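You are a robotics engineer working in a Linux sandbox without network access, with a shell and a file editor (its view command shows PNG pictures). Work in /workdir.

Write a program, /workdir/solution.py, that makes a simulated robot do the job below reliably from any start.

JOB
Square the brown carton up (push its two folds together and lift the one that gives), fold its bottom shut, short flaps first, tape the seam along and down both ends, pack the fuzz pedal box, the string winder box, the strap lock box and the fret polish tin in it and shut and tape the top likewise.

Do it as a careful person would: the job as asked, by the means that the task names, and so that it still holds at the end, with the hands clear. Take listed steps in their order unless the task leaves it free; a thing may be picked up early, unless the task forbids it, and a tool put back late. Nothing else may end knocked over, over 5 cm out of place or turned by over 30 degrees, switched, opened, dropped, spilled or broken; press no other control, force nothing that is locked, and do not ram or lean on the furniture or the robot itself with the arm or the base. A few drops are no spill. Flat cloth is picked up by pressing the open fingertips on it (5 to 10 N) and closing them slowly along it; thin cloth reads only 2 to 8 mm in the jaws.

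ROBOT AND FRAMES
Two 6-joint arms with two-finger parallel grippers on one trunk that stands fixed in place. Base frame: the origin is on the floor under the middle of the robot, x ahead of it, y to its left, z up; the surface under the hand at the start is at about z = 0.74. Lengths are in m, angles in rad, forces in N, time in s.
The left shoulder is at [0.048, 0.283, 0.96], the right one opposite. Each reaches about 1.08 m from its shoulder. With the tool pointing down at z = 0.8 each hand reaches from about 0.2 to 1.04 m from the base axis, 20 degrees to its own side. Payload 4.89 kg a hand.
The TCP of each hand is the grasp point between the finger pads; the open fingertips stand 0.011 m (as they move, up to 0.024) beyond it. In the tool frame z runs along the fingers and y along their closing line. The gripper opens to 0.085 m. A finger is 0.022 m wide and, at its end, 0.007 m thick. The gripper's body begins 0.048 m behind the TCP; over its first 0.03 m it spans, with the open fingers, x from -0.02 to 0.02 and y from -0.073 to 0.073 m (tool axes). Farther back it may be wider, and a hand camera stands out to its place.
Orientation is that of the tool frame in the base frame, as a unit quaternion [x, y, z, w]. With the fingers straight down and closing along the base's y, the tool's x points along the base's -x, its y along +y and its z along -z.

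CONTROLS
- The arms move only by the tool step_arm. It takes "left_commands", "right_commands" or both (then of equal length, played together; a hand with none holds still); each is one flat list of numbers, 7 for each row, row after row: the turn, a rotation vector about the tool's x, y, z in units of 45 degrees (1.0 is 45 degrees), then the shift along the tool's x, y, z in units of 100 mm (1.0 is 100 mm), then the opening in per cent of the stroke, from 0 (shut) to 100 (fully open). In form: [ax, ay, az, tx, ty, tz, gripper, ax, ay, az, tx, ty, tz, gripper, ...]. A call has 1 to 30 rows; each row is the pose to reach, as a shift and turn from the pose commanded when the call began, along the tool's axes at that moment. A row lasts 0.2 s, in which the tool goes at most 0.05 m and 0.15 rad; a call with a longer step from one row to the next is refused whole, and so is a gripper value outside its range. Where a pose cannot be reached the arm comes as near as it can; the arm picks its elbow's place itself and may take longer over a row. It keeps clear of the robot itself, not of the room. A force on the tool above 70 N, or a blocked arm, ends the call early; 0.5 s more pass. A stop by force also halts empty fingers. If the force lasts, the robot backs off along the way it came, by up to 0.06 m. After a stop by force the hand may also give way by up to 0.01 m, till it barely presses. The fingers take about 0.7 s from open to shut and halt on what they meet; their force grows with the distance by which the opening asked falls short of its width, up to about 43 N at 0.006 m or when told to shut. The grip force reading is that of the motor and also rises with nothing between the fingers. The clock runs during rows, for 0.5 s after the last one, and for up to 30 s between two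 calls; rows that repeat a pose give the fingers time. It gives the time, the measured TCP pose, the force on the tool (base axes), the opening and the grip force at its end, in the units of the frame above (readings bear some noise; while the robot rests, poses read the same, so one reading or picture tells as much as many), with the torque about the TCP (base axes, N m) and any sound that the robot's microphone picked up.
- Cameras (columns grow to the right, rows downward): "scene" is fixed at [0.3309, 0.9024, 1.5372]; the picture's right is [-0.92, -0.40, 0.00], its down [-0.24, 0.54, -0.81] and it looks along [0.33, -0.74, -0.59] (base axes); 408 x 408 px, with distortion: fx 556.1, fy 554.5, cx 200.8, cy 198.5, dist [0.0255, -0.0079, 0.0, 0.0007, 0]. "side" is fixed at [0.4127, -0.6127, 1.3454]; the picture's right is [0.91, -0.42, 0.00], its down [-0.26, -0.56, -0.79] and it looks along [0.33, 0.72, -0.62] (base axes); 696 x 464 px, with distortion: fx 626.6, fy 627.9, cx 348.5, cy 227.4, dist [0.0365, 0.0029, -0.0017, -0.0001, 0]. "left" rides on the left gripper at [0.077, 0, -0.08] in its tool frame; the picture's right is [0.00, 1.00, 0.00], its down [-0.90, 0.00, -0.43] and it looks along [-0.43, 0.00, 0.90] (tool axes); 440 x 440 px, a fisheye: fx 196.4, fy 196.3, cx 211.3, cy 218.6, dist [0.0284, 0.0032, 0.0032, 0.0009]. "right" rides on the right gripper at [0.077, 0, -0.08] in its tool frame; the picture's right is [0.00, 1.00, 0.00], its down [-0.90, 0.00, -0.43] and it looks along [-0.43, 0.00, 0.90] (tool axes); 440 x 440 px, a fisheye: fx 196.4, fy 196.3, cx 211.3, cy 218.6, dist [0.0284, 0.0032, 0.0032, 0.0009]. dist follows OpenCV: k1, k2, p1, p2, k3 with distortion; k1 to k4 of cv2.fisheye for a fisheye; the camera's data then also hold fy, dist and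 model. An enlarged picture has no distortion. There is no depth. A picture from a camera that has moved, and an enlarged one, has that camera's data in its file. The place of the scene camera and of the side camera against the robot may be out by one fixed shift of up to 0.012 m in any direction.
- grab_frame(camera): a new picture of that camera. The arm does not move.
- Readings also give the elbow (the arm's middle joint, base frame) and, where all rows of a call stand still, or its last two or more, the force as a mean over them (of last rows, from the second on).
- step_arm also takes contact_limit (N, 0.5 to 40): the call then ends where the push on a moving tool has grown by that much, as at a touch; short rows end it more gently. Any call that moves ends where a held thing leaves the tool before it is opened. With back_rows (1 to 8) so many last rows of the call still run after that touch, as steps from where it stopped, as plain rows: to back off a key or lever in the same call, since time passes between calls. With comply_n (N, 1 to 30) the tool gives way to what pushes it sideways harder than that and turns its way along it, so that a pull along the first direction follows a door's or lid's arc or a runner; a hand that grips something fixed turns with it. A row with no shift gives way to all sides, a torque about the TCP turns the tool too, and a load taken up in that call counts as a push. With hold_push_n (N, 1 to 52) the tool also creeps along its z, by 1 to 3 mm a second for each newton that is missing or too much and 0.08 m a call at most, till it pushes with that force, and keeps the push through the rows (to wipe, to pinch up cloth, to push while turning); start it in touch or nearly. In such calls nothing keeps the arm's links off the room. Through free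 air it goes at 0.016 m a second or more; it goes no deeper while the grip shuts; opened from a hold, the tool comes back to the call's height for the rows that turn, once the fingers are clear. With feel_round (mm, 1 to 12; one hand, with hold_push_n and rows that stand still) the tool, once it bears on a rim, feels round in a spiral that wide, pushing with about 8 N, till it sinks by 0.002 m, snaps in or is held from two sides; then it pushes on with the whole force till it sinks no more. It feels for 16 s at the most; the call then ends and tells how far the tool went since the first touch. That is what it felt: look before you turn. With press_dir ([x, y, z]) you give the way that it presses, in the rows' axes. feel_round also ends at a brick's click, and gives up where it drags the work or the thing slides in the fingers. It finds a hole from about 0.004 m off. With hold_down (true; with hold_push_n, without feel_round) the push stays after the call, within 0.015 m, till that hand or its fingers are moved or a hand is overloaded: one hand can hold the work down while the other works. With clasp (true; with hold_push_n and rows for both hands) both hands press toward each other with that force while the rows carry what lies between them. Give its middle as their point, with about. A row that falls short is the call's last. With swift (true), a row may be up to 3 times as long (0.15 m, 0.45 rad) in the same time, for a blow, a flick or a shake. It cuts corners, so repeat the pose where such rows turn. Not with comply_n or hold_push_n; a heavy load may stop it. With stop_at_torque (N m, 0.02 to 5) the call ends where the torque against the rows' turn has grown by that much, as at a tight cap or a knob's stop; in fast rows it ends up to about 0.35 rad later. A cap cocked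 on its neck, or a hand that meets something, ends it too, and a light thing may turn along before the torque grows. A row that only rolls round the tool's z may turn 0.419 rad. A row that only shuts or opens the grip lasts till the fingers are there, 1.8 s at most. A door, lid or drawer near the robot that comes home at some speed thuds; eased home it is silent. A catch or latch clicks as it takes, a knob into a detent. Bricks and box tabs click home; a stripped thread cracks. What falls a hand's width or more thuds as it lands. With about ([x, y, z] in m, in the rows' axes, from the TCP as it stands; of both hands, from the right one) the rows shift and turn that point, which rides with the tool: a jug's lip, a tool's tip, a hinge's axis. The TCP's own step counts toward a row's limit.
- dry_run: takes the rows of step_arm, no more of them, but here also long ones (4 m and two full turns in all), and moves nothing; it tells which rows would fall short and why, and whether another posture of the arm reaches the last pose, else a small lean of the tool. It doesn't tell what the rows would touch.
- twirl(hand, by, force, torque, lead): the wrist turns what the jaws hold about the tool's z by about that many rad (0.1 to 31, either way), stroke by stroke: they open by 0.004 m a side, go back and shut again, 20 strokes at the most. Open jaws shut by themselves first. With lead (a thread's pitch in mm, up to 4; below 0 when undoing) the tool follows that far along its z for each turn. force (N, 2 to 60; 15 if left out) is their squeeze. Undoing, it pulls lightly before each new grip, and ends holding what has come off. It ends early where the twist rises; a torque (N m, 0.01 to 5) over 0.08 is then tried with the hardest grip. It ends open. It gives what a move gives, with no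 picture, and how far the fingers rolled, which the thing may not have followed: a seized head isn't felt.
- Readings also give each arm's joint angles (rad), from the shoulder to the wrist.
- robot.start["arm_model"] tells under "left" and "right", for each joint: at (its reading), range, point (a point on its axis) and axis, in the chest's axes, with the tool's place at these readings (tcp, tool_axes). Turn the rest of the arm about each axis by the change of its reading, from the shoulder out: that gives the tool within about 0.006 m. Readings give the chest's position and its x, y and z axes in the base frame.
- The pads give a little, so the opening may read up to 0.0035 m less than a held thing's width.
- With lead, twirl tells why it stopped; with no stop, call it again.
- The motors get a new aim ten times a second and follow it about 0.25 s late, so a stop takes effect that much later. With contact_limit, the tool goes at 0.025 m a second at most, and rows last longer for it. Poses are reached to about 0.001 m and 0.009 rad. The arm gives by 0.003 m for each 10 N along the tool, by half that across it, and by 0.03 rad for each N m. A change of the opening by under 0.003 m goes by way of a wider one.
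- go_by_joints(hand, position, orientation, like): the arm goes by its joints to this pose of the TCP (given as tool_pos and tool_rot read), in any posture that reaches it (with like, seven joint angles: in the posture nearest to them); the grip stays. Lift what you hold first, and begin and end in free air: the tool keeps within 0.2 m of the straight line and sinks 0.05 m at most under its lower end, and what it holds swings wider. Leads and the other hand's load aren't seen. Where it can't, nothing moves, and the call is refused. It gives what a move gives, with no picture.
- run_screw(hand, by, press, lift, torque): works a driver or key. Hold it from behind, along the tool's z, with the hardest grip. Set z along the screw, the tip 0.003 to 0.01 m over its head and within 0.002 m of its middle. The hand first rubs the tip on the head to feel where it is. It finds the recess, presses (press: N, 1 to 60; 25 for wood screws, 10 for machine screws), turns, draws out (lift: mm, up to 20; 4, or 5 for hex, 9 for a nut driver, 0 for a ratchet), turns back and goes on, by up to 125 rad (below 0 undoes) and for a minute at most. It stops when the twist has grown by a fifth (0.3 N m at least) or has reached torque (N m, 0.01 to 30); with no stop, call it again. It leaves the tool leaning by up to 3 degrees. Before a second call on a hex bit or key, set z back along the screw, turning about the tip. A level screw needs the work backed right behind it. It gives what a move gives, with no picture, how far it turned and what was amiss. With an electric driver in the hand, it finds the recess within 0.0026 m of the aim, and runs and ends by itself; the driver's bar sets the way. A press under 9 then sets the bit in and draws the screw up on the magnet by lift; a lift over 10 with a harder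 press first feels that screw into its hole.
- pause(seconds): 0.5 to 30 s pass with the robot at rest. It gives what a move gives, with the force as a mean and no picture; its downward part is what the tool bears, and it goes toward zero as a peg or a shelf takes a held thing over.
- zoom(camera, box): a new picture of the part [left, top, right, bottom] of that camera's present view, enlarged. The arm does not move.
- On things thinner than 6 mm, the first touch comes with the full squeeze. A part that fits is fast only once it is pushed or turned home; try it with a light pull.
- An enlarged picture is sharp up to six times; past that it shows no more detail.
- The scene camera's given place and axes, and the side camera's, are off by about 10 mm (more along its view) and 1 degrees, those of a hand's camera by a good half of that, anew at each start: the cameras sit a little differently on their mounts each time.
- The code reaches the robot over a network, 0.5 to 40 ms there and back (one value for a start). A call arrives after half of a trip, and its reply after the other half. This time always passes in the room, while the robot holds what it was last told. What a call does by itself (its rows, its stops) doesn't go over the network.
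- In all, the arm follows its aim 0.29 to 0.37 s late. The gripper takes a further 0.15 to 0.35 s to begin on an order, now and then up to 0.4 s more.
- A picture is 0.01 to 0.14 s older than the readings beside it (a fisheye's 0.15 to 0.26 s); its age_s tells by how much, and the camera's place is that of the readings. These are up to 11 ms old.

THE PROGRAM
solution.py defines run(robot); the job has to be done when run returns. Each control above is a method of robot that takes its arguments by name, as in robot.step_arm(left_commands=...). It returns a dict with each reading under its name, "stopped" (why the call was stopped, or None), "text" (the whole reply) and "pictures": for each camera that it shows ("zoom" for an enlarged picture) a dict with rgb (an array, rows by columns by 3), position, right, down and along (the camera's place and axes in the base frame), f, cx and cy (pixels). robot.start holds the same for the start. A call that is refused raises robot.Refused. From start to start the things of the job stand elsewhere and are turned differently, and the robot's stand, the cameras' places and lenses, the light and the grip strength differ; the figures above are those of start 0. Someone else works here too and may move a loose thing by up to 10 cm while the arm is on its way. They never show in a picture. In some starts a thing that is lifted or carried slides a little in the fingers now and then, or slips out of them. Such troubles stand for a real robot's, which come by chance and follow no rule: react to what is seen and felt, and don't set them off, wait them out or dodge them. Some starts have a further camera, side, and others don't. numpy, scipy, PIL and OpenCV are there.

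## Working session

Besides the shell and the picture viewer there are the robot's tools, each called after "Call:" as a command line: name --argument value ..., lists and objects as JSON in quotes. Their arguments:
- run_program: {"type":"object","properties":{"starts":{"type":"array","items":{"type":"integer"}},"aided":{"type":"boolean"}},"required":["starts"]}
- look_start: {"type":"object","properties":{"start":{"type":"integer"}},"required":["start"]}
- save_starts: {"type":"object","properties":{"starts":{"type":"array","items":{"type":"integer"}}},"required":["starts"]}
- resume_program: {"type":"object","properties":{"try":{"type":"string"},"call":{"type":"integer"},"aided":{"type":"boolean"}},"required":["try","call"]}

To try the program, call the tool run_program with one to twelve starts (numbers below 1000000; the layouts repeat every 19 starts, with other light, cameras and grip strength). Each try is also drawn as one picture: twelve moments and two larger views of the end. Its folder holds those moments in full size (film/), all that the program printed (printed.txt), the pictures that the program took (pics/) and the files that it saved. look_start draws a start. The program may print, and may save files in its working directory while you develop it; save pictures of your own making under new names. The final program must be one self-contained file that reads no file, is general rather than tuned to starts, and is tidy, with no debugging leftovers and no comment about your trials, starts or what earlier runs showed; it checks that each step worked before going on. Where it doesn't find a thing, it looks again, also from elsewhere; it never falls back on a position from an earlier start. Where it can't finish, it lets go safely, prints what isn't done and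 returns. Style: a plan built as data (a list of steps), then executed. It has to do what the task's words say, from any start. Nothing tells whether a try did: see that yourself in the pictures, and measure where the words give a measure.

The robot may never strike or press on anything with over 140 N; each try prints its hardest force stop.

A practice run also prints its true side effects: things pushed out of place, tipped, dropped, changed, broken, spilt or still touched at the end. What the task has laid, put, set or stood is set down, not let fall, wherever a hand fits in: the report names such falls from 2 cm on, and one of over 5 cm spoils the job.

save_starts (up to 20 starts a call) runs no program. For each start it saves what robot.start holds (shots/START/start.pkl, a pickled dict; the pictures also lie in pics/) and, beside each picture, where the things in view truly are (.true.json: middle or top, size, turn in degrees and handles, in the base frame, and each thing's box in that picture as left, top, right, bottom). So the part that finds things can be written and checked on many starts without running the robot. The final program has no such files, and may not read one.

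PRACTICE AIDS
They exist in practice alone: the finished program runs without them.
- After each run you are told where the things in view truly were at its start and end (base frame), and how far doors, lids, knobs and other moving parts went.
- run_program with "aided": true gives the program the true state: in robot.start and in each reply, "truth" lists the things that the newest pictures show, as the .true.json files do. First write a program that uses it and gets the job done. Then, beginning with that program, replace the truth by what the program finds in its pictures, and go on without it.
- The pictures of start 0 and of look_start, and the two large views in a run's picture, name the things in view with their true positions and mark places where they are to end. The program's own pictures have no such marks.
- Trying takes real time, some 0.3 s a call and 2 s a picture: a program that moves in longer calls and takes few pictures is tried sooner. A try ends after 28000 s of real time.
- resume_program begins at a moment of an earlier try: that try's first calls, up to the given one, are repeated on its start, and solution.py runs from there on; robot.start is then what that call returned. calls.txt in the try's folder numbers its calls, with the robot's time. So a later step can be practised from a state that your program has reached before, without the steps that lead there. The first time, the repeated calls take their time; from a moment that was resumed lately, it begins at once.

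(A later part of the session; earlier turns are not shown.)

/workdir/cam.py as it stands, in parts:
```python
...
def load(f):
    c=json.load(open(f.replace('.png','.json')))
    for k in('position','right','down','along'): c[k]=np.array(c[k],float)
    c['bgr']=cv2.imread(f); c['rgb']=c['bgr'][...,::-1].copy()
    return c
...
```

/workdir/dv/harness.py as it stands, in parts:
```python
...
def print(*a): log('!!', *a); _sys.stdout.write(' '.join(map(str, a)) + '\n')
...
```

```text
truly, parts that move: brown carton back bottom flap turns from 90 (shut) to 0 (open) degrees: 0 at the start, -1.4 to 90.3 on the way, 90 at the end; brown carton right bottom flap turns from 90 (shut) to 0 (open) degrees: -0 at the start, -0.1 to 113.4 on the way, 89.7 at the end; brown carton back wall turns from 90 (shut) to 0 (open) degrees: 178 at the start, 45.7 to 178 on the way, 92.7 at the end; brown carton right wall turns from 90 (shut) to 0 (open) degrees: 2 at the start, 2 to 134.3 on the way, 87.3 at the end; brown carton front bottom flap turns from 90 (shut) to 0 (open) degrees: 0 at the start, -1.1 to 90.3 on the way, 90 at the end; brown carton right top flap turns from 90 (shut) to 0 (open) degrees: -0 at the start, -0.3 to 116.7 on the way, 90 at the end; brown carton back top flap turns from 90 (shut) to 0 (open) degrees: 0 at the start, -1.5 to 90.4 on the way, 90.3 at the end; brown carton left wall turns from 90 (shut) to 0 (open) degrees: 2 at the start, 2 to 134.3 on the way, 87.3 at the end
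pack the string winder box: a move was cut short: stopped in row 11 (left hand): the force on the tool changed by as much as was asked; the commanded pose now lies on the row's line, as far along as the tool got
The carton is packed, shut and taped.

start 585: the program ran to its end; ended at 1136 s after 384 calls; force stops 0; side effects: none; picture: runs/069_start585/film.png
truly, at the start (base frame, m): brown carton middle [0.713, -0.18, 0.742], turned -90.0 degrees; fuzz pedal box middle [0.65, -0.01, 0.761], turned 0.0 degrees; brown carton inside top [0.668, -0.18, 0.813], turned -90.0 degrees; string winder box middle [0.861, 0.007, 0.755], turned -16.0 degrees; strap lock box middle [0.65, 0.058, 0.753], turned -174.0 degrees; fret polish tin middle [0.764, 0.097, 0.755], turned -132.0 degrees; brown carton back wall middle [0.713, -0.32, 0.751], turned to 178.0 degrees (shut 90.0, open 0.0); brown carton right wall middle [0.713, -0.35, 0.744], turned to 2.0 degrees (shut 90.0, open 0.0); bass knob middle [0.546, 0.205, 0.749], turned -90.0 degrees; bridge thumb nut middle [0.546, 0.26, 0.75], turned -90.0 degrees; brown carton back bottom flap middle [0.627, -0.32, 0.751], turned to 0.0 degrees (shut 90.0, open 0.0); brown carton right bottom flap middle [0.631, -0.35, 0.744], turned to -0.0 degrees (shut 90.0, open 0.0); bass knob middle [0.602, 0.26, 0.749], turned -90.0 degrees; bridge saddle middle [0.49, 0.205, 0.749], turned -90.0 degrees; bridge saddle middle [0.49, 0.26, 0.749], turned -90.0 degrees; brown carton back top flap middle [0.799, -0.32, 0.751], turned to 0.0 degrees (shut 90.0, open 0.0)
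truly, at the end (base frame, m): brown carton middle [0.679, -0.281, 0.792], turned 158.0 degrees; fuzz pedal box middle [0.755, -0.189, 0.768], turned -21.0 degrees; brown carton inside top [0.706, -0.215, 0.748], turned 158.0 degrees; string winder box middle [0.73, -0.258, 0.762], turned -21.0 degrees; strap lock box middle [0.636, -0.235, 0.76], turned 155.0 degrees; fret polish tin middle [0.669, -0.175, 0.762], turned -115.0 degrees; brown carton front top flap middle [0.692, -0.248, 0.843], turned to 90.2 degrees (shut 90.0, open 0.0); brown carton back top flap middle [0.714, -0.179, 0.843], turned to 90.3 degrees (shut 90.0, open 0.0); brown carton right top flap middle [0.642, -0.188, 0.839], turned to 90.0 degrees (shut 90.0, open 0.0); brown carton left top flap middle [0.764, -0.239, 0.839], turned to 90.0 degrees (shut 90.0, open 0.0); brown carton back wall middle [0.727, -0.146, 0.792], turned to 92.4 degrees (shut 90.0, open 0.0); brown carton right wall middle [0.609, -0.176, 0.792], turned to 87.6 degrees (shut 90.0, open 0.0); brown carton left wall middle [0.798, -0.251, 0.792], turned to 87.6 degrees (shut 90.0, open 0.0); red tape gun middle [0.758, -0.522, 0.769], turned 6.0 degrees; brown carton front bottom flap middle [0.692, -0.248, 0.742], turned to 90.0 degrees (shut 90.0, open 0.0); brown carton right bottom flap middle [0.642, -0.188, 0.745], turned to 89.7 degrees (shut 90.0, open 0.0)
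truly, parts that move: brown carton back wall turns from 90 (shut) to 0 (open) degrees: 178 at the start, 45.5 to 178 on the way, 92.4 at the end; brown carton right wall turns from 90 (shut) to 0 (open) degrees: 2 at the start, 2 to 134.5 on the way, 87.6 at the end; brown carton back bottom flap turns from 90 (shut) to 0 (open) degrees: 0 at the start, -1.4 to 90.4 on the way, 90 at the end; brown carton right bottom flap turns from 90 (shut) to 0 (open) degrees: -0 at the start, -0.1 to 112.6 on the way, 89.7 at the end; brown carton back top flap turns from 90 (shut) to 0 (open) degrees: 0 at the start, -1.5 to 90.4 on the way, 90.3 at the end; brown carton front bottom flap turns from 90 (shut) to 0 (open) degrees: 0 at the start, 0 to 90.3 on the way, 90 at the end; brown carton left wall turns from 90 (shut) to 0 (open) degrees: 2 at the start, 2 to 134.5 on the way, 87.6 at the end; brown carton left top flap turns from 90 (shut) to 0 (open) degrees: 0 at the start, -0.3 to 115.9 on the way, 90 at the end
The carton is packed, shut and taped.

start 586: the program ran to its end; ended at 1214 s after 397 calls; force stops 0; side effects: none; picture: runs/069_start586/film.png
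truly, at the start (base frame, m): brown carton middle [0.741, -0.128, 0.742], turned -99.0 degrees; fuzz pedal box middle [0.744, 0.034, 0.761], turned -176.0 degrees; brown carton inside top [0.697, -0.121, 0.813], turned -99.0 degrees; string winder box middle [0.919, 0.12, 0.755], turned 58.0 degrees; strap lock box middle [0.684, 0.117, 0.753], turned 19.0 degrees; fret polish tin middle [0.796, 0.139, 0.755], turned -176.0 degrees; brown carton back bottom flap middle [0.634, -0.253, 0.751], turned to 0.0 degrees (shut 90.0, open 0.0); brown carton right bottom flap middle [0.634, -0.284, 0.744], turned to -0.0 degrees (shut 90.0, open 0.0); brown carton back wall middle [0.72, -0.266, 0.751], turned to 178.0 degrees (shut 90.0, open 0.0); brown carton right wall middle [0.715, -0.296, 0.744], turned to 2.0 degrees (shut 90.0, open 0.0); bridge thumb nut middle [0.596, 0.31, 0.75], turned -90.0 degrees; bass knob middle [0.652, 0.31, 0.749], turned -90.0 degrees; brown carton front bottom flap middle [0.655, -0.115, 0.742], turned to 0.0 degrees (shut 90.0, open 0.0); bridge thumb nut middle [0.596, 0.365, 0.75], turned -90.0 degrees; bass knob middle [0.652, 0.365, 0.749], turned -90.0 degrees; bass knob middle [0.596, 0.255, 0.749], turned -90.0 degrees
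truly, at the end (base frame, m): brown carton middle [0.694, -0.284, 0.792], turned 158.0 degrees; fuzz pedal box middle [0.768, -0.192, 0.768], turned -23.0 degrees; brown carton inside top [0.721, -0.218, 0.748], turned 158.0 degrees; string winder box middle [0.745, -0.262, 0.762], turned -24.0 degrees; strap lock box middle [0.651, -0.24, 0.76], turned -22.0 degrees; fret polish tin middle [0.686, -0.178, 0.762], turned 150.0 degrees; brown carton front top flap middle [0.707, -0.251, 0.843], turned to 90.1 degrees (shut 90.0, open 0.0); brown carton back top flap middle [0.729, -0.182, 0.843], turned to 90.3 degrees (shut 90.0, open 0.0); brown carton right top flap middle [0.658, -0.191, 0.839], turned to 90.0 degrees (shut 90.0, open 0.0); brown carton left top flap middle [0.779, -0.243, 0.839], turned to 90.0 degrees (shut 90.0, open 0.0); brown carton back wall middle [0.743, -0.149, 0.792], turned to 92.3 degrees (shut 90.0, open 0.0); brown carton right wall middle [0.624, -0.178, 0.792], turned to 87.7 degrees (shut 90.0, open 0.0); brown carton left wall middle [0.813, -0.255, 0.792], turned to 87.7 degrees (shut 90.0, open 0.0); red tape gun middle [0.776, -0.525, 0.769], turned 2.0 degrees; brown carton right bottom flap middle [0.658, -0.191, 0.745], turned to 89.7 degrees (shut 90.0, open 0.0); brown carton back bottom flap middle [0.729, -0.182, 0.742], turned to 90.0 degrees (shut 90.0, open 0.0)
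truly, parts that move: brown carton back bottom flap turns from 90 (shut) to 0 (open) degrees: 0 at the start, -1.4 to 90.4 on the way, 90 at the end; brown carton right bottom flap turns from 90 (shut) to 0 (open) degrees: -0 at the start, -0 to 114.3 on the way, 89.7 at the end; brown carton back wall turns from 90 (shut) to 0 (open) degrees: 178 at the start, 45 to 178 on the way, 92.3 at the end; brown carton right wall turns from 90 (shut) to 0 (open) degrees: 2 at the start, 2 to 135 on the way, 87.7 at the end; brown carton front bottom flap turns from 90 (shut) to 0 (open) degrees: 0 at the start, -0.3 to 90.3 on the way, 90 at the end; brown carton back top flap turns from 90 (shut) to 0 (open) degrees: 0 at the start, -1.5 to 90.4 on the way, 90.3 at the end; brown carton right top flap turns from 90 (shut) to 0 (open) degrees: -0 at the start, -0 to 119 on the way, 90 at the end; brown carton left wall turns from 90 (shut) to 0 (open) degrees: 2 at the start, 2 to 135 on the way, 87.7 at the end
pack the fuzz pedal box: the fuzz pedal box has been moved
The carton is packed, shut and taped.

start 588: the program ran to its end; ended at 1165 s after 378 calls; force stops 0; side effects: none; picture: runs/069_start588/film.png
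truly, at the start (base frame, m): brown carton middle [0.811, -0.048, 0.742], turned -96.0 degrees; fuzz pedal box middle [0.745, 0.168, 0.761], turned 27.0 degrees; brown carton inside top [0.767, -0.043, 0.813], turned -96.0 degrees; string winder box middle [0.887, 0.131, 0.755], turned 3.0 degrees; strap lock box middle [0.734, 0.295, 0.753], turned -144.0 degrees; fret polish tin middle [0.912, 0.221, 0.755], turned -9.0 degrees; brown carton right bottom flap middle [0.711, -0.208, 0.744], turned to -0.0 degrees (shut 90.0, open 0.0); brown carton back bottom flap middle [0.71, -0.178, 0.751], turned to 0.0 degrees (shut 90.0, open 0.0); brown carton right wall middle [0.792, -0.217, 0.744], turned to 2.0 degrees (shut 90.0, open 0.0); brown carton back wall middle [0.796, -0.187, 0.751], turned to 178.0 degrees (shut 90.0, open 0.0); bass knob middle [0.702, 0.41, 0.749], turned -90.0 degrees; bass knob middle [0.646, 0.355, 0.749], turned -90.0 degrees; bridge thumb nut middle [0.646, 0.41, 0.75], turned -90.0 degrees; bass knob middle [0.702, 0.465, 0.749], turned -90.0 degrees; bridge saddle middle [0.59, 0.355, 0.749], turned -90.0 degrees; brown carton back top flap middle [0.882, -0.197, 0.751], turned to 0.0 degrees (shut 90.0, open 0.0)
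truly, at the end (base frame, m): brown carton middle [0.759, -0.205, 0.792], turned 167.0 degrees; fuzz pedal box middle [0.814, -0.1, 0.768], turned -13.0 degrees; brown carton inside top [0.775, -0.135, 0.748], turned 167.0 degrees; string winder box middle [0.803, -0.173, 0.762], turned -13.0 degrees; strap lock box middle [0.71, -0.167, 0.76], turned 165.0 degrees; fret polish tin middle [0.733, -0.1, 0.762], turned -44.0 degrees; brown carton front top flap middle [0.767, -0.17, 0.843], turned to 90.2 degrees (shut 90.0, open 0.0); brown carton back top flap middle [0.777, -0.098, 0.843], turned to 90.3 degrees (shut 90.0, open 0.0); brown carton right top flap middle [0.707, -0.118, 0.839], turned to 90.0 degrees (shut 90.0, open 0.0); brown carton left top flap middle [0.836, -0.15, 0.839], turned to 90.0 degrees (shut 90.0, open 0.0); brown carton back wall middle [0.784, -0.063, 0.792], turned to 92.6 degrees (shut 90.0, open 0.0); brown carton right wall middle [0.672, -0.112, 0.792], turned to 87.4 degrees (shut 90.0, open 0.0); brown carton left wall middle [0.871, -0.156, 0.792], turned to 87.4 degrees (shut 90.0, open 0.0); red tape gun middle [0.847, -0.424, 0.769], turned 17.0 degrees; brown carton back bottom flap middle [0.777, -0.098, 0.742], turned to 90.0 degrees (shut 90.0, open 0.0); brown carton front bottom flap middle [0.767, -0.17, 0.742], turned to 90.0 degrees (shut 90.0, open 0.0)
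truly, parts that move: brown carton right bottom flap turns from 90 (shut) to 0 (open) degrees: -0 at the start, -0.1 to 115.3 on the way, 89.7 at the end; brown carton back bottom flap turns from 90 (shut) to 0 (open) degrees: 0 at the start, -1.4 to 90.4 on the way, 90 at the end; brown carton right wall turns from 90 (shut) to 0 (open) degrees: 2 at the start, 2 to 135 on the way, 87.4 at the end; brown carton back wall turns from 90 (shut) to 0 (open) degrees: 178 at the start, 45 to 178 on the way, 92.6 at the end; brown carton back top flap turns from 90 (shut) to 0 (open) degrees: 0 at the start, -1.4 to 90.4 on the way, 90.3 at the end; brown carton left bottom flap turns from 90 (shut) to 0 (open) degrees: 0 at the start, 0 to 115.3 on the way, 89.7 at the end; brown carton left wall turns from 90 (shut) to 0 (open) degrees: 2 at the start, 2 to 135 on the way, 87.4 at the end; brown carton left top flap turns from 90 (shut) to 0 (open) degrees: 0 at the start, -0.3 to 115.8 on the way, 90 at the end
The carton is packed, shut and taped.
```

```bash
cd /workdir; awk '/== 15 /,/== end/' runs/069_start579/log.txt | cut -c1-260 | head -50; sed -n '/^def spot/,/^class Eyes/p;/    def item(/,/    def gun(/p' src/c_eyes.py
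```

```text
== 15 find the things to pack (847 s)
[194] find_i:514 l(698,164,1016) F(-0.1,0.3,-0.1) g51 r(652,-478,1063) F(-0.1,-0.1,-0.1) g51
      spot 0.00 0 (0.00,0.00)
      spot 0.50 0 (0.50,0.50)
      spot 0.78 0 (0.78,0.23)
      spot 0.44 0 (0.44)
   SEEN bench 0.5980000000000002 bottom 707,-167 y0.5 s-2.7 f(1,0,2,2) gun (713,-500) y8 fuzz NONE strin(858,64) y-12 err(-0.1,4.6) +0.6 strap(644,186) y-60 err(0.3,-0.8) +2.7 fret NONE
[197] find_i:514 l(804,250,1056) F(-0.0,0.1,0.1) g51 r(652,-480,1064) F(-0.1,-0.1,0.1) g51
      spot 0.00 0 (0.00,0.00)
      spot 0.40 0 (0.40,0.50)
      spot 0.66 0 (0.66,0.57)
      spot 0.25 0 (0.25)
   SEEN bench 0.5980000000000002 bottom 707,-167 y0.5 s-2.7 f(1,0,2,2) gun (713,-500) y8 err(-2.8,-0.9) +1.6 fuzz NONE strin(858,64) y-12 err(-0.1,4.6) +0.6 strap(643,185) y119 err(-1.3,-1.8) +1.9 fret NONE
[200] find_i:514 l(794,145,941) F(-0.2,0.1,-0.1) g51 r(651,-479,1065) F(0.1,0.1,-0.1) g51
      spot 0.00 0 (0.00,0.00)
      spot 0.44 0 (0.44,0.57)
      spot 0.88 0 (0.88,0.46)
      spot 0.32 0 (0.32)
   SEEN bench 0.5980000000000002 bottom 707,-167 y0.5 s-2.7 f(1,0,2,2) gun (713,-500) y8 fuzz NONE strin(858,64) y-12 err(-0.1,4.6) +0.6 strap(643,184) y-61 err(-0.6,-3.1) +1.9 fret NONE
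!! Stopped at 'find the things to pack': it did not work in three goes.
!! Not done: find the things to pack; slide the carton toward them; pack the fuzz pedal box; make room beside the fuzz pedal box; pack the string winder box; pack the strap lock box; make room beside the strap lock box; pack the fret polish tin; turn the carto
[203] let_go:91 l(785,148,979) F(1.1,0.5,0.7) g51 r(640,-497,1099) F(-0.5,0.4,-0.8) g51
[204] let_go:93 l(682,-5,1064) F(-0.2,-0.3,0.2) g51 r(682,-330,1067) F(0.1,0.3,0.0) g51
== end (878 s)
def spot(shapes, views, colour, yaws, near, within):
    """Which of a thing's shapes fits best into one of the views, and its pose on the bench near a place; or None.

    A shape is a function from a pose to solids, and the height of its largest patch. The first is the usual one.
    """
    found = []
    for view in views:
        likeness = colour(view)
        _, _, stats, centres = cv2.connectedComponentsWithStats((likeness > 0.5).astype(np.uint8))
        patches = sorted(zip(stats[1:, 4], map(tuple, centres[1:])), reverse=True)[:12]
        for (k, (solids, height)), (area, centre) in product(enumerate(shapes), patches):
            fit = Fit(lambda numbers: solids(on_bench(*numbers)), [view], [likeness])
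            x, y, _ = view.on_level(centre, BENCH + height)
            whole = view.cover(fit.solids([x, y, 0])).sum()
            if np.hypot(x - near[0], y - near[1]) > within or not 0.15 * whole < area < 2 * whole:
                continue
            _, numbers = max((fit.rough([x, y, yaw], [0.016, 0.016, 16]) for yaw in yaws), key=lambda t: t[0])
            numbers, share = fit.fine(numbers, [0.01, 0.01, 10])
            found.append((share * fit.filled(numbers) * view.shows(fit.solids(numbers)), k, numbers))
    worth, k, numbers = max(found, key=lambda t: t[0] - 0.15 * t[1], default=(0, 0, None))
    if DEBUG: note('spot', '%.2f' % worth, k, fm([max([t[0] for t in found if t[1] == j] + [0]) for j in range(len(shapes))], 2))
    return (k, on_bench(*numbers)) if worth > 0.45 else None


def likeness_of_light(carton, view, brown, lit):
    """How well the picture agrees with this carton, whose faces are the brighter the more they face up."""
    pixels = np.stack(np.meshgrid(*(np.arange(2, n, 5) for n in view.rgb.shape[1::-1])), -1).reshape(-1, 2)
    rays, depth, upward = view.rays(pixels), np.full(len(pixels), np.inf), np.zeros(len(pixels))
    for panel, half in carton.panels():
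        eye, way = at(inv(panel), view.camera[:3, 3]), rays @ panel[:3, :3]
        far = -eye[0] / way[:, 0]
        hit = (far > 0) & (far < depth) & (np.abs(eye + way * far[:, None])[:, 1:] < half[1:]).all(1)
        depth[hit], upward[hit] = far[hit], panel[2, 0] * np.sign(eye[0])
    seen = np.isfinite(depth)
    column, row = pixels[seen].T
    unlike = np.abs(ramp(view.rgb[row, column, 1] / lit, 0.35, 0.75) - ramp(upward[seen], 0.15, 0.85))
    return (brown[row, column] * (1 - 0.35 * unlike) - 0.5).sum()


class Eyes:
    def item(self, item, views, near, within, hidden=(), packed=False):
        """A thing to pack, with its pose and its size as it lies; or None. What the `hidden` solids cover is left out.

        In the carton only its top is lit well enough to tell its colour. The tin's label pales where it glares.
        """
        def colour(view):
            hue, leeway, saturation, least = item.colour
            bright = view.rgb.max(2) / self.lit[view.hand]
            pale = np.interp(bright, [0.9, 1.2, 1.6], [1, 0.6, 0.25]) if item.round else 1
            print_px = 0.016 * view.f / np.linalg.norm(view.camera[:3, 3] - [*near[:2], BENCH])
            lit = ramp(bright, 0.8 * least, least) if packed else 1
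            return view.tinted(hue, leeway, saturation * pale, print_px, lit) * (1 - view.cover(hidden))

        ways = ways_to_lie(item)
        shapes = [(lambda T, way=way: item_solids(way, raised(T, 2 * CARD * packed), packed), way.size[2]) for way in ways]
        found = spot(shapes, views, colour, (0,) if item.round else (0, 60, 120), near, within)
        return found and ways[found[0]]._replace(pose=found[1])

    def calibrate(self, flat, views):
        """Find the flat carton together with how each camera sits on its hand; None if they do not agree."""
        def solids(numbers):
            for hand, off in zip(HANDS, numbers[3:].reshape(2, 6)):
                slip = shift(off[:3])
                slip[:3, :3] = cv2.Rodrigues(off[3:])[0]
                self.error[hand] = self.mount[hand] @ slip @ inv(self.mount[hand])
            for view in views:
                view.allow_for(self.error[view.hand])
            return Carton("side", *numbers[:3], 88).solids()

        fit = Fit(solids, views, [view.brown() for view in views])
        _, numbers = fit.rough([*flat[1:4]] + [0] * 12, [0.016, 0.016, 6] + [0.006, 0.006, 0.008, 0, 0, 0] * 2)
        numbers, share = fit.fine(numbers, [0.02, 0.02, 5] + ([0.005] * 3 + [0.008] * 3) * 2)
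        card = solids(numbers)
        if DEBUG: note('calibrate', '%.2f' % share, fm(numbers[3:] * 1000))
        if share < 0.8:
            return None
        for hand in HANDS:
            self.lit[hand] = np.median(np.concatenate([v.rgb[v.cover(card) > 0, 1] for v in views if v.hand == hand]))
        return Carton("side", *numbers[:3], 88)

    def carton(self, guess, views):
        """How well the carton is seen near the guess, from 0 to 1, and the carton as it is there."""
        lying = guess.stance == "side"
        fit = Fit(lambda numbers: Carton(guess.stance, *numbers).solids(), views, [view.brown() for view in views])
        free = np.array([not lying and fold < 80 for fold in guess[5:]])
        _, numbers = fit.rough(guess[1:], [0.02, 0.02, 8, 12 * lying, 0, 0, *(free[2:] * (np.array(guess[7:]) > 20) * 30)])
        numbers, share = fit.fine(numbers, [0.02, 0.02, 8, 5, *2 * free])
        return share * fit.filled(numbers), Carton(guess.stance, *numbers)

    def fold(self, carton, name, views):
        """Roughly how far a flap is folded in, as told by its outline and the light on it."""
        browns = [view.brown() for view in views]
        return max(range(0, 81, 10), key=lambda fold: sum(
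            likeness_of_light(carton._replace(**{name: fold}), view, brown, self.lit[view.hand])
            for view, brown in zip(views, browns)))

    def taped(self, carton, view):
        """For points along the seam and then down the near wall, whether it is redder there than to either side."""
        line = [(x, 0) for x in np.linspace(-0.095, 0.095, 20)]
        line += [(-LENGTH / 2 - CARD, -z) for z in np.linspace(0.01, 0.035, 6)]
        red = {}
        for y in (-0.05, -0.007, 0.007, 0.05):
            r, g, _ = view.colours(at(carton.top(), [(x, y + dy, z) for x, z in line for dy in (-0.002, 0, 0.002)]))
            red[y] = (r - g).reshape(-1, 3).mean(1)
        covered = np.minimum(red[-0.007] - red[-0.05], red[0.007] - red[0.05]) > 0.04
        if DEBUG: note('taped', ''.join('.#'[int(k)] for k in covered))
        return covered
```

```bash
cd /workdir; sed -n '1,/^def spot/p' src/c_eyes.py; sed -n '/^class Eyes/,/    def flat_carton/p' src/c_eyes.py
```

```text
# ---------------------------------------------------------------- seeing

def camera_pose(picture):
    right = unit(picture["right"])
    return shift(picture["position"]) @ axes(right, unit(np.cross(picture["along"], right)))


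def ramp(value, none, full):
    return np.clip((value - none) / (full - none), 0, 1)


def sample(image, points):
    """The image's values at pixel positions (rows x columns x 2)."""
    if not points.size:
        return np.zeros(points.shape[:2] + image.shape[2:])
    return cv2.remap(image, points.astype(np.float32), None, cv2.INTER_LINEAR, borderMode=cv2.BORDER_REPLICATE)


def restored(rgb, white):
    """The colours without their cast. Where red is burnt out, it is put as high as it is in brown and orange things."""
    r, g, b = np.moveaxis(rgb / white, 2, 0)
    redder = np.interp(np.log((g + 4) / (b + 4)), [0.1, 0.16, 0.4, 1.1], [1, 1.28, 1.28, 1.9]).astype(np.float32)
    return np.dstack([np.maximum(r, ramp(rgb[..., 0], 232, 246) * redder * g), g, b])


class View:
    """A picture without distortion, and the camera that took it."""

    def __init__(self, hand, picture, tool, error, white):
        self.hand, self.tool, self.given = hand, tool, camera_pose(picture)
        self.f, self.centre = picture["f"], np.array([picture["cx"], picture["cy"]])
        self.rgb = restored(cv2.GaussianBlur(picture["rgb"].astype(np.float32), (0, 0), 0.8), np.float32(white))
        self.allow_for(error)

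    def allow_for(self, error):
        """Take in by how much the camera sits off its given place on the tool."""
        self.camera = self.tool @ error @ inv(self.tool) @ self.given
        self.inward = inv(self.camera)

    def project(self, points):
        p = at(self.inward, points)
        return self.centre + self.f * p[..., :2] / np.maximum(p[..., 2:], 0.02)

    def rays(self, pixels):
        flat = (np.asarray(pixels, float) - self.centre) / self.f
        return np.concatenate([flat, np.ones_like(flat[..., :1])], -1) @ self.camera[:3, :3].T

    def on_level(self, pixel, z):
        ray = self.rays(pixel)
        return self.camera[:3, 3] + ray * (z - self.camera[2, 3]) / ray[2]

    def cover(self, solids, scale=1.0):
        """Which pixels the solids cover."""
        mask = np.zeros(np.round(np.multiply(self.rgb.shape[:2], scale)).astype(int), np.uint8)
        for corners in solids:
            pixels = ((self.project(corners) + 0.5) * scale - 0.5) * 16
            cv2.fillConvexPoly(mask, cv2.convexHull(pixels.astype(np.int32)), 1, shift=4)
        return mask

    def colours(self, points):
        """The logarithms of red, green and blue at points in space."""
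        return np.log(sample(self.rgb, self.project(np.reshape(points, (1, -1, 3))))[0] + 4).T

    def shows(self, solids):
        """The share of the solids' corners that lie in the picture."""
        pixels = self.project(np.vstack(solids))
        return ((pixels > 0) & (pixels < self.rgb.shape[1::-1])).all(1).mean()

    def brown(self):
        """For each pixel, from 0 to 1, how much it looks like card or tape."""
        r, g, b = np.moveaxis(np.log(cv2.GaussianBlur(self.rgb, (0, 0), 1) + 4), 2, 0)
        return np.minimum(ramp(r - b, 0.34, 0.48), ramp(g - b, 0.12, 0.22)) * ramp(r - g, 0.04, 0.12)

    def red(self):
        return self.tinted(2, 12, 0.25, 3)

    def tinted(self, hue, within, saturation, print_px, lit=1):
        """For each pixel, how much it has that colour; print up to that size, or enclosed by it, is painted over."""
        h, s, v = np.moveaxis(cv2.cvtColor(self.rgb, cv2.COLOR_RGB2HSV), 2, 0)
        like = np.minimum(ramp(np.abs(wrap(h - hue)), within + 5, within - 5), ramp(s, 0.7 * saturation, saturation))
        brush = cv2.getStructuringElement(cv2.MORPH_ELLIPSE, (int(print_px) | 1,) * 2)
        like = cv2.morphologyEx((like * lit * ramp(v, 20, 35)).astype(np.float32), cv2.MORPH_CLOSE, brush)
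        rims, _ = cv2.findContours((like > 0.5).astype(np.uint8), cv2.RETR_EXTERNAL, cv2.CHAIN_APPROX_SIMPLE)
        return np.maximum(like, cv2.erode(cv2.drawContours(np.zeros_like(like), rims, -1, 1, cv2.FILLED), None))


class Fit:
    """Lays a thing's outline over the patches of its colour in some views.

    `solids` gives the corners of the thing's convex parts for a vector of numbers, which are sought.
    """

    def __init__(self, solids, views, maps):
        self.solids, self.views, self.maps = solids, views, maps
        self.small = [cv2.resize(m, None, fx=0.25, fy=0.25, interpolation=cv2.INTER_AREA) - 0.5 for m in maps]

    def overlap(self, numbers):
        solids = self.solids(numbers)
        return sum(float((v.cover(solids, 0.25) * m).sum()) for v, m in zip(self.views, self.small))

    def filled(self, numbers):
        """The share of the thing that shows its colour, in the view where that is least."""
        covers = [view.cover(self.solids(numbers)) for view in self.views]
        return min((likeness * cover).sum() / max(1, cover.sum()) for likeness, cover in zip(self.maps, covers))

    def rough(self, numbers, steps):
        """Climb, in ever shorter steps, to where the thing covers most of its colour."""
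        numbers = np.array(numbers, float)
        best = self.overlap(numbers), numbers
        moves = [sign * row for row in np.diag(steps) if row.any() for sign in (1, -1)]
        for scale in (1, 0.5, 0.25, 0.12):
            for _ in range(20):
                top = max(((self.overlap(n), n) for n in (best[1] + scale * m for m in moves)), key=lambda t: t[0])
                if top[0] <= best[0]:
                    break
                best = top
        return best

    def outline(self, view, solids):
        """Points along the outline: the two corners each lies between, how far between, and its normal."""
        pixels, marks, first = view.project(np.vstack(solids)), [], 0
        for corners in solids:
            hull = first + cv2.convexHull(pixels[first:first + len(corners)].astype(np.float32), returnPoints=False)[:, 0]
            for i, j in zip(hull, np.roll(hull, -1)):
                n = int(min(np.linalg.norm(pixels[j] - pixels[i]) / 5 + 0.7, 100))
                marks += [(i, j, (k + 0.5) / n) for k in range(n)]
            first += len(corners)
        i, j, s = np.reshape(marks, (-1, 3)).T
        i, j, s = i.astype(int), j.astype(int), s[:, None]
        along = pixels[j] - pixels[i]
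        normal = along[:, ::-1] * [1, -1] / np.linalg.norm(along, axis=1, keepdims=True)
        point = pixels[i] + s * along
        beyond = sample(view.cover(solids), point[:, None] + normal[:, None] * np.array([[2.], [5], [8]]))
        keep = ~beyond.any(1) & ((point > 4) & (point < np.subtract(view.rgb.shape[1::-1], 5))).all(1)
        return i[keep], j[keep], s[keep], normal[keep], point[keep]

    def edges(self, view, likeness, point, normal, reach):
        """How far out along each normal the colour ends (px), or nan where it does not."""
        offsets = np.arange(-reach - 5.0, reach + 6)
        line = point[:, None] + normal[:, None] * offsets[:, None]
        drop = cv2.filter2D(sample(likeness, line), -1, np.array([[1, 1, 1, 1, 0, -1, -1, -1, -1]]) / 4)
        slope = np.linalg.norm(np.gradient(sample(view.rgb, line), axis=1), axis=2)
        rows = np.arange(len(point))
        k = 5 + (drop - 0.1 * np.abs(offsets) / reach)[:, 5:-5].argmax(1)
        clear = drop[rows, k] > 0.35
        k = k - 3 + (slope[rows[:, None], k[:, None] + np.arange(-3, 4)] * [.5, .8, 1, 1, 1, .8, .5]).argmax(1)
        near = slope[rows[:, None], k[:, None] + np.arange(-2, 3)] ** 2 + 1e-6
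        return np.where(clear, offsets[k] + near @ np.arange(-2, 3) / near.sum(1), np.nan)

    def fine(self, numbers, leeway):
        """Draw the outline onto the edges. Gives the numbers and the share of the outline that met one."""
        start, leeway = np.array(numbers, float), np.array(leeway, float)
        change = np.zeros(len(start))
        for reach in (12, 7, 4, 3):
            solids, found, total = self.solids(start + change * leeway), [], 0
            for view, likeness in zip(self.views, self.maps):
                i, j, s, normal, point = self.outline(view, solids)
                if len(point):
                    out = self.edges(view, likeness, point, normal, reach)
                    ok, total = np.isfinite(out), total + len(out)
                    found.append((view, i[ok], j[ok], s[ok], normal[ok], ((point * normal).sum(1) + out)[ok]))
            if sum(len(f[1]) for f in found) < 15:
                return start, 0.0

            def misses(change):
                corners, rows = np.vstack(self.solids(start + change * leeway)), []
                for view, i, j, s, normal, goal in found:
                    pixels = view.project(corners)
                    rows.append(((pixels[i] * (1 - s) + pixels[j] * s) * normal).sum(1) - goal)
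                return np.concatenate(rows + [change])

            best = least_squares(misses, change, loss="cauchy", f_scale=reach / 3, max_nfev=8)
            change = best.x
        return start + change * leeway, (np.abs(best.fun[:-len(start)]) < 2).sum() / total


def spot(shapes, views, colour, yaws, near, within):
class Eyes:
    """Finds the things of the job with the two hand cameras."""

    def __init__(self, arms):
        self.arms = arms
        start = arms.reply["pictures"]
        self.lens = {h: (start[h]["f"], np.array([start[h]["cx"], start[h]["cy"]])) for h in HANDS}
        self.mount = {h: inv(arms.pose(h)) @ camera_pose(start[h]) for h in HANDS}
        self.error = dict.fromkeys(HANDS, np.eye(4))
        self.white = dict.fromkeys(HANDS, np.ones(3))
        self.lit = {}               # how bright card that faces up is to each camera

    def facing(self, target, eye, camera=180):
        """The TCP pose with the camera at `eye`, at that azimuth from the fingers, and the target in clear view."""
        away = np.subtract(eye, target)
        slant = np.degrees(np.arctan2(np.hypot(*away[:2]), away[2]))
        attitude = upright(0, 0.7 * slant, azimuth(away)) @ turn(Z, -camera)
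        return place(eye, attitude, self.mount["left"][:3, 3])

    def picture(self, hand, points, margin):
        """An enlarged picture of some points and of what lies within `margin` of them."""
        f, centre = self.lens[hand]
        tool = self.arms.pose(hand)
        p = at(inv(tool @ self.mount[hand]), np.vstack(points))
        off = np.hypot(p[:, 0], p[:, 1])[:, None]
        pixels = centre + f * np.arctan2(off, p[:, 2:]) * p[:, :2] / off
        half = np.clip(np.ptp(pixels, axis=0).max() / 2 + f * np.arctan(margin / np.linalg.norm(p.mean(0))), 40, 150)
        middle = np.clip((pixels.min(0) + pixels.max(0)) / 2, half, 440 - half)
        reply = self.arms.robot.zoom(camera=hand, box=[int(v) for v in (*(middle - half), *(middle + half))])
        return View(hand, reply["pictures"]["zoom"], tool, self.error[hand], self.white[hand])

    def balance(self, view, region):
        """Scale this camera's colours so that the bench, which fills most of a region, comes out a light grey."""
        r, g, b = view.colours(region)
        grey = (np.abs(r - g) < 0.13) & (np.abs(b - g) < 0.16) & (g > np.median(g) - 0.5) & (g < np.log(235))
        if grey.any():
            cast = np.exp([np.median((r - g)[grey]), 0, np.median((b - g)[grey])] + np.median(g[grey])) / 170
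            self.white[view.hand] = self.white[view.hand] * cast
            view.rgb /= np.float32(cast)

    def bench_edge(self, view, y):
        """Where the grey of the bench begins, ahead of the robot and about that y; or None."""
        xs, lines, firsts = np.arange(0.35, 0.95, 0.002), y + np.arange(-0.15, 0.15, 0.01), []
        r, g, b = view.colours([(x, line, BENCH) for line in lines for x in xs]).reshape(3, len(lines), -1)
        for grey in (np.abs(r - g) < 0.1) & (np.abs(b - g) < 0.1) & (g > np.percentile(g, 80) - 0.8):
            firsts += list(xs[np.flatnonzero(np.convolve(grey, np.ones(8), "valid") == 8)[:1]])
        return np.percentile(firsts, 25) if len(firsts) > 10 else None

    def flat_carton(self, views, near, within):
```

```bash
cd /workdir; cat dv/data.py | head -60; ls runs/069_start579/*.pkl | tr '\n' ' '; python3 - <<'E'
import pickle,cv2,numpy as np,glob
ims=[]
for f in sorted(glob.glob('/workdir/runs/069_start579/look_*.pkl')):
    L=pickle.load(open(f,'rb'))
    if L['kind']=='bench':
        print(f,L['white'],L['lit'])
        ims+=[v['rgb'][...,::-1] for v in L['views']][-2:]
cv2.imwrite('/workdir/v/a.png',np.vstack([np.hstack([cv2.resize(i,(400,400)) for i in ims[k:k+4]]) for k in (0,4)]))
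E
```

```text
"""offline access to the saved looks"""
import sys,glob,pickle,os,json,time
os.chdir('/workdir')
for f in ('a_base','b_model','c_eyes'): exec(compile(open(f'src/{f}.py').read(),f,'exec'))
from scipy.optimize import least_squares as _lsq
_h=open('dv/harness.py').read(); exec(_h[_h.index('def true_carton'):_h.index('def note')]); exec(_h[_h.index('def fm'):_h.index('def _line')])
DEBUG=True; NOTES=[]
def note(*a): NOTES.append(' '.join(map(str,a)))
exec(_h[_h.index('def dT'):_h.index('def seen_carton')])
np.set_printoptions(precision=3,suppress=True,linewidth=200)
LAY=json.load(open('layouts.json'))
def looks(pat,kinds=None):
    for f in sorted(glob.glob(f'runs/{pat}/look_*.pkl')):
        d=pickle.load(open(f,'rb')); d['file']=f; d['run']=f.split('/')[1]; d['id']=d['run'].replace('_start','s')+'/'+f[-7:-4]
        if kinds and d['kind'] not in kinds: continue
        if d['kind'] in('carton','calibrate','peek'): d['guess']=Carton(*d['guess'])
        yield d
def sheet(ims,cols,h=330,out='v/a.png',labels=None):
    ims=[cv2.resize(i,(int(i.shape[1]*h/i.shape[0]),h),interpolation=cv2.INTER_AREA) for i in ims]
    w=max(i.shape[1] for i in ims); M=np.zeros((-(-len(ims)//cols)*h,cols*w,3),np.uint8)
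    for k,i in enumerate(ims):
        if i.ndim==2: i=np.dstack([i]*3)
        i=np.ascontiguousarray(i)
        if labels: cv2.putText(i,labels[k],(3,12),0,.4,(255,255,0),1)
        M[k//cols*h:k//cols*h+h,k%cols*w:k%cols*w+i.shape[1]]=i
    cv2.imwrite(out,M[...,::-1])
class OffEyes(Eyes):
    def __init__(s,d):
        s.mount=d['mount']; s.error=dict(d.get('error') or dict.fromkeys(HANDS,np.eye(4))); s.white=dict(d.get('white') or dict.fromkeys(HANDS,np.ones(3))); s.lit=dict(d.get('lit',{}))
    def views(s,d):
        return [View(v['hand'],dict(rgb=v['rgb'],position=v['given'][:3,3],right=v['given'][:3,0],along=v['given'][:3,2],f=v['f'],cx=v['centre'][0],cy=v['centre'][1]),v['tool'],s.error[v['hand']],s.white[v['hand']]) for v in d['views']]
def draw(v,solids,like=None,col=(0,255,0)):
    im=np.clip(v.rgb,0,255).astype(np.uint8)
    if like is not None: im=np.dstack([im[...,0],im[...,1],(like*255).astype(np.uint8)])
    im=np.ascontiguousarray(im); cs,_=cv2.findContours(v.cover(solids),cv2.RETR_LIST,cv2.CHAIN_APPROX_NONE); cv2.drawContours(im,cs,-1,col,1); return im
def dc(c,t): return f'dx{(c.x-t.x)*1000:+5.1f} dy{(c.y-t.y)*1000:+5.1f} yaw{c.yaw-t.yaw:+5.1f} sk{c.skew-t.skew:+5.1f} f{fm(np.subtract(c[5:],t[5:]))}'
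def white_of(v):
    l=np.log(v.rgb+4); u=l[...,0]-l[...,1]; w=l[...,2]-l[...,1]
    P=np.array([[[x,y,.74] for y in np.arange(-.6,.1,.004)] for x in np.arange(.6,.9,.004)]); px=v.project(P)
    u,w,g=[sample(a,px) for a in (u,w,v.rgb[...,1])]; ok=(np.abs(u)<.13)&(np.abs(w)<.16)&(g>80)
    return np.exp([np.median(u[ok]),0,np.median(w[ok])])
runs/069_start579/look_003.pkl runs/069_start579/look_022.pkl runs/069_start579/look_031.pkl runs/069_start579/look_034.pkl runs/069_start579/look_037.pkl runs/069_start579/look_045.pkl runs/069_start579/look_057.pkl runs/069_start579/look_060.pkl runs/069_start579/look_063.pkl runs/069_start579/look_076.pkl runs/069_start579/look_085.pkl runs/069_start579/look_094.pkl runs/069_start579/look_103.pkl runs/069_start579/look_118.pkl runs/069_start579/look_120.pkl runs/069_start579/look_162.pkl runs/069_start579/look_164.pkl runs/069_start579/look_177.pkl runs/069_start579/look_190.pkl runs/069_start579/look_192.pkl runs/069_start579/look_196.pkl runs/069_start579/look_199.pkl runs/069_start579/look_202.pkl runs/069_start579/state_01.pkl runs/069_start579/state_02.pkl runs/069_start579/state_03.pkl runs/069_start579/state_04.pkl runs/069_start579/state_05.pkl runs/069_start579/state_06.pkl runs/069_start579/state_07.pkl runs/069_start579/state_08.pkl runs/069_start579/state_09.pkl runs/069_start579/state_10.pkl runs/069_start579/state_11.pkl runs/069_start579/state_12.pkl runs/069_start579/state_13.pkl runs/069_start579/state_14.pkl runs/069_start579/state_15.pkl /workdir/runs/069_start579/look_003.pkl {'left': array([0.8482931 , 0.80546827, 0.86047708]), 'right': array([0.80822489, 0.77090364, 0.73009027])} {}
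/workdir/runs/069_start579/look_196.pkl {'left': array([0.8482931 , 0.80546827, 0.86047708]), 'right': array([0.80822489, 0.77090364, 0.73009027])} {'left': np.float32(134.91618), 'right': np.float32(158.77527)}
/workdir/runs/069_start579/look_199.pkl {'left': array([0.8482931 , 0.80546827, 0.86047708]), 'right': array([0.80822489, 0.77090364, 0.73009027])} {'left': np.float32(134.91618), 'right': np.float32(158.77527)}
/workdir/runs/069_start579/look_202.pkl {'left': array([0.8482931 , 0.80546827, 0.86047708]), 'right': array([0.80822489, 0.77090364, 0.73009027])} {'left': np.float32(134.91618), 'right': np.float32(158.77527)}
```

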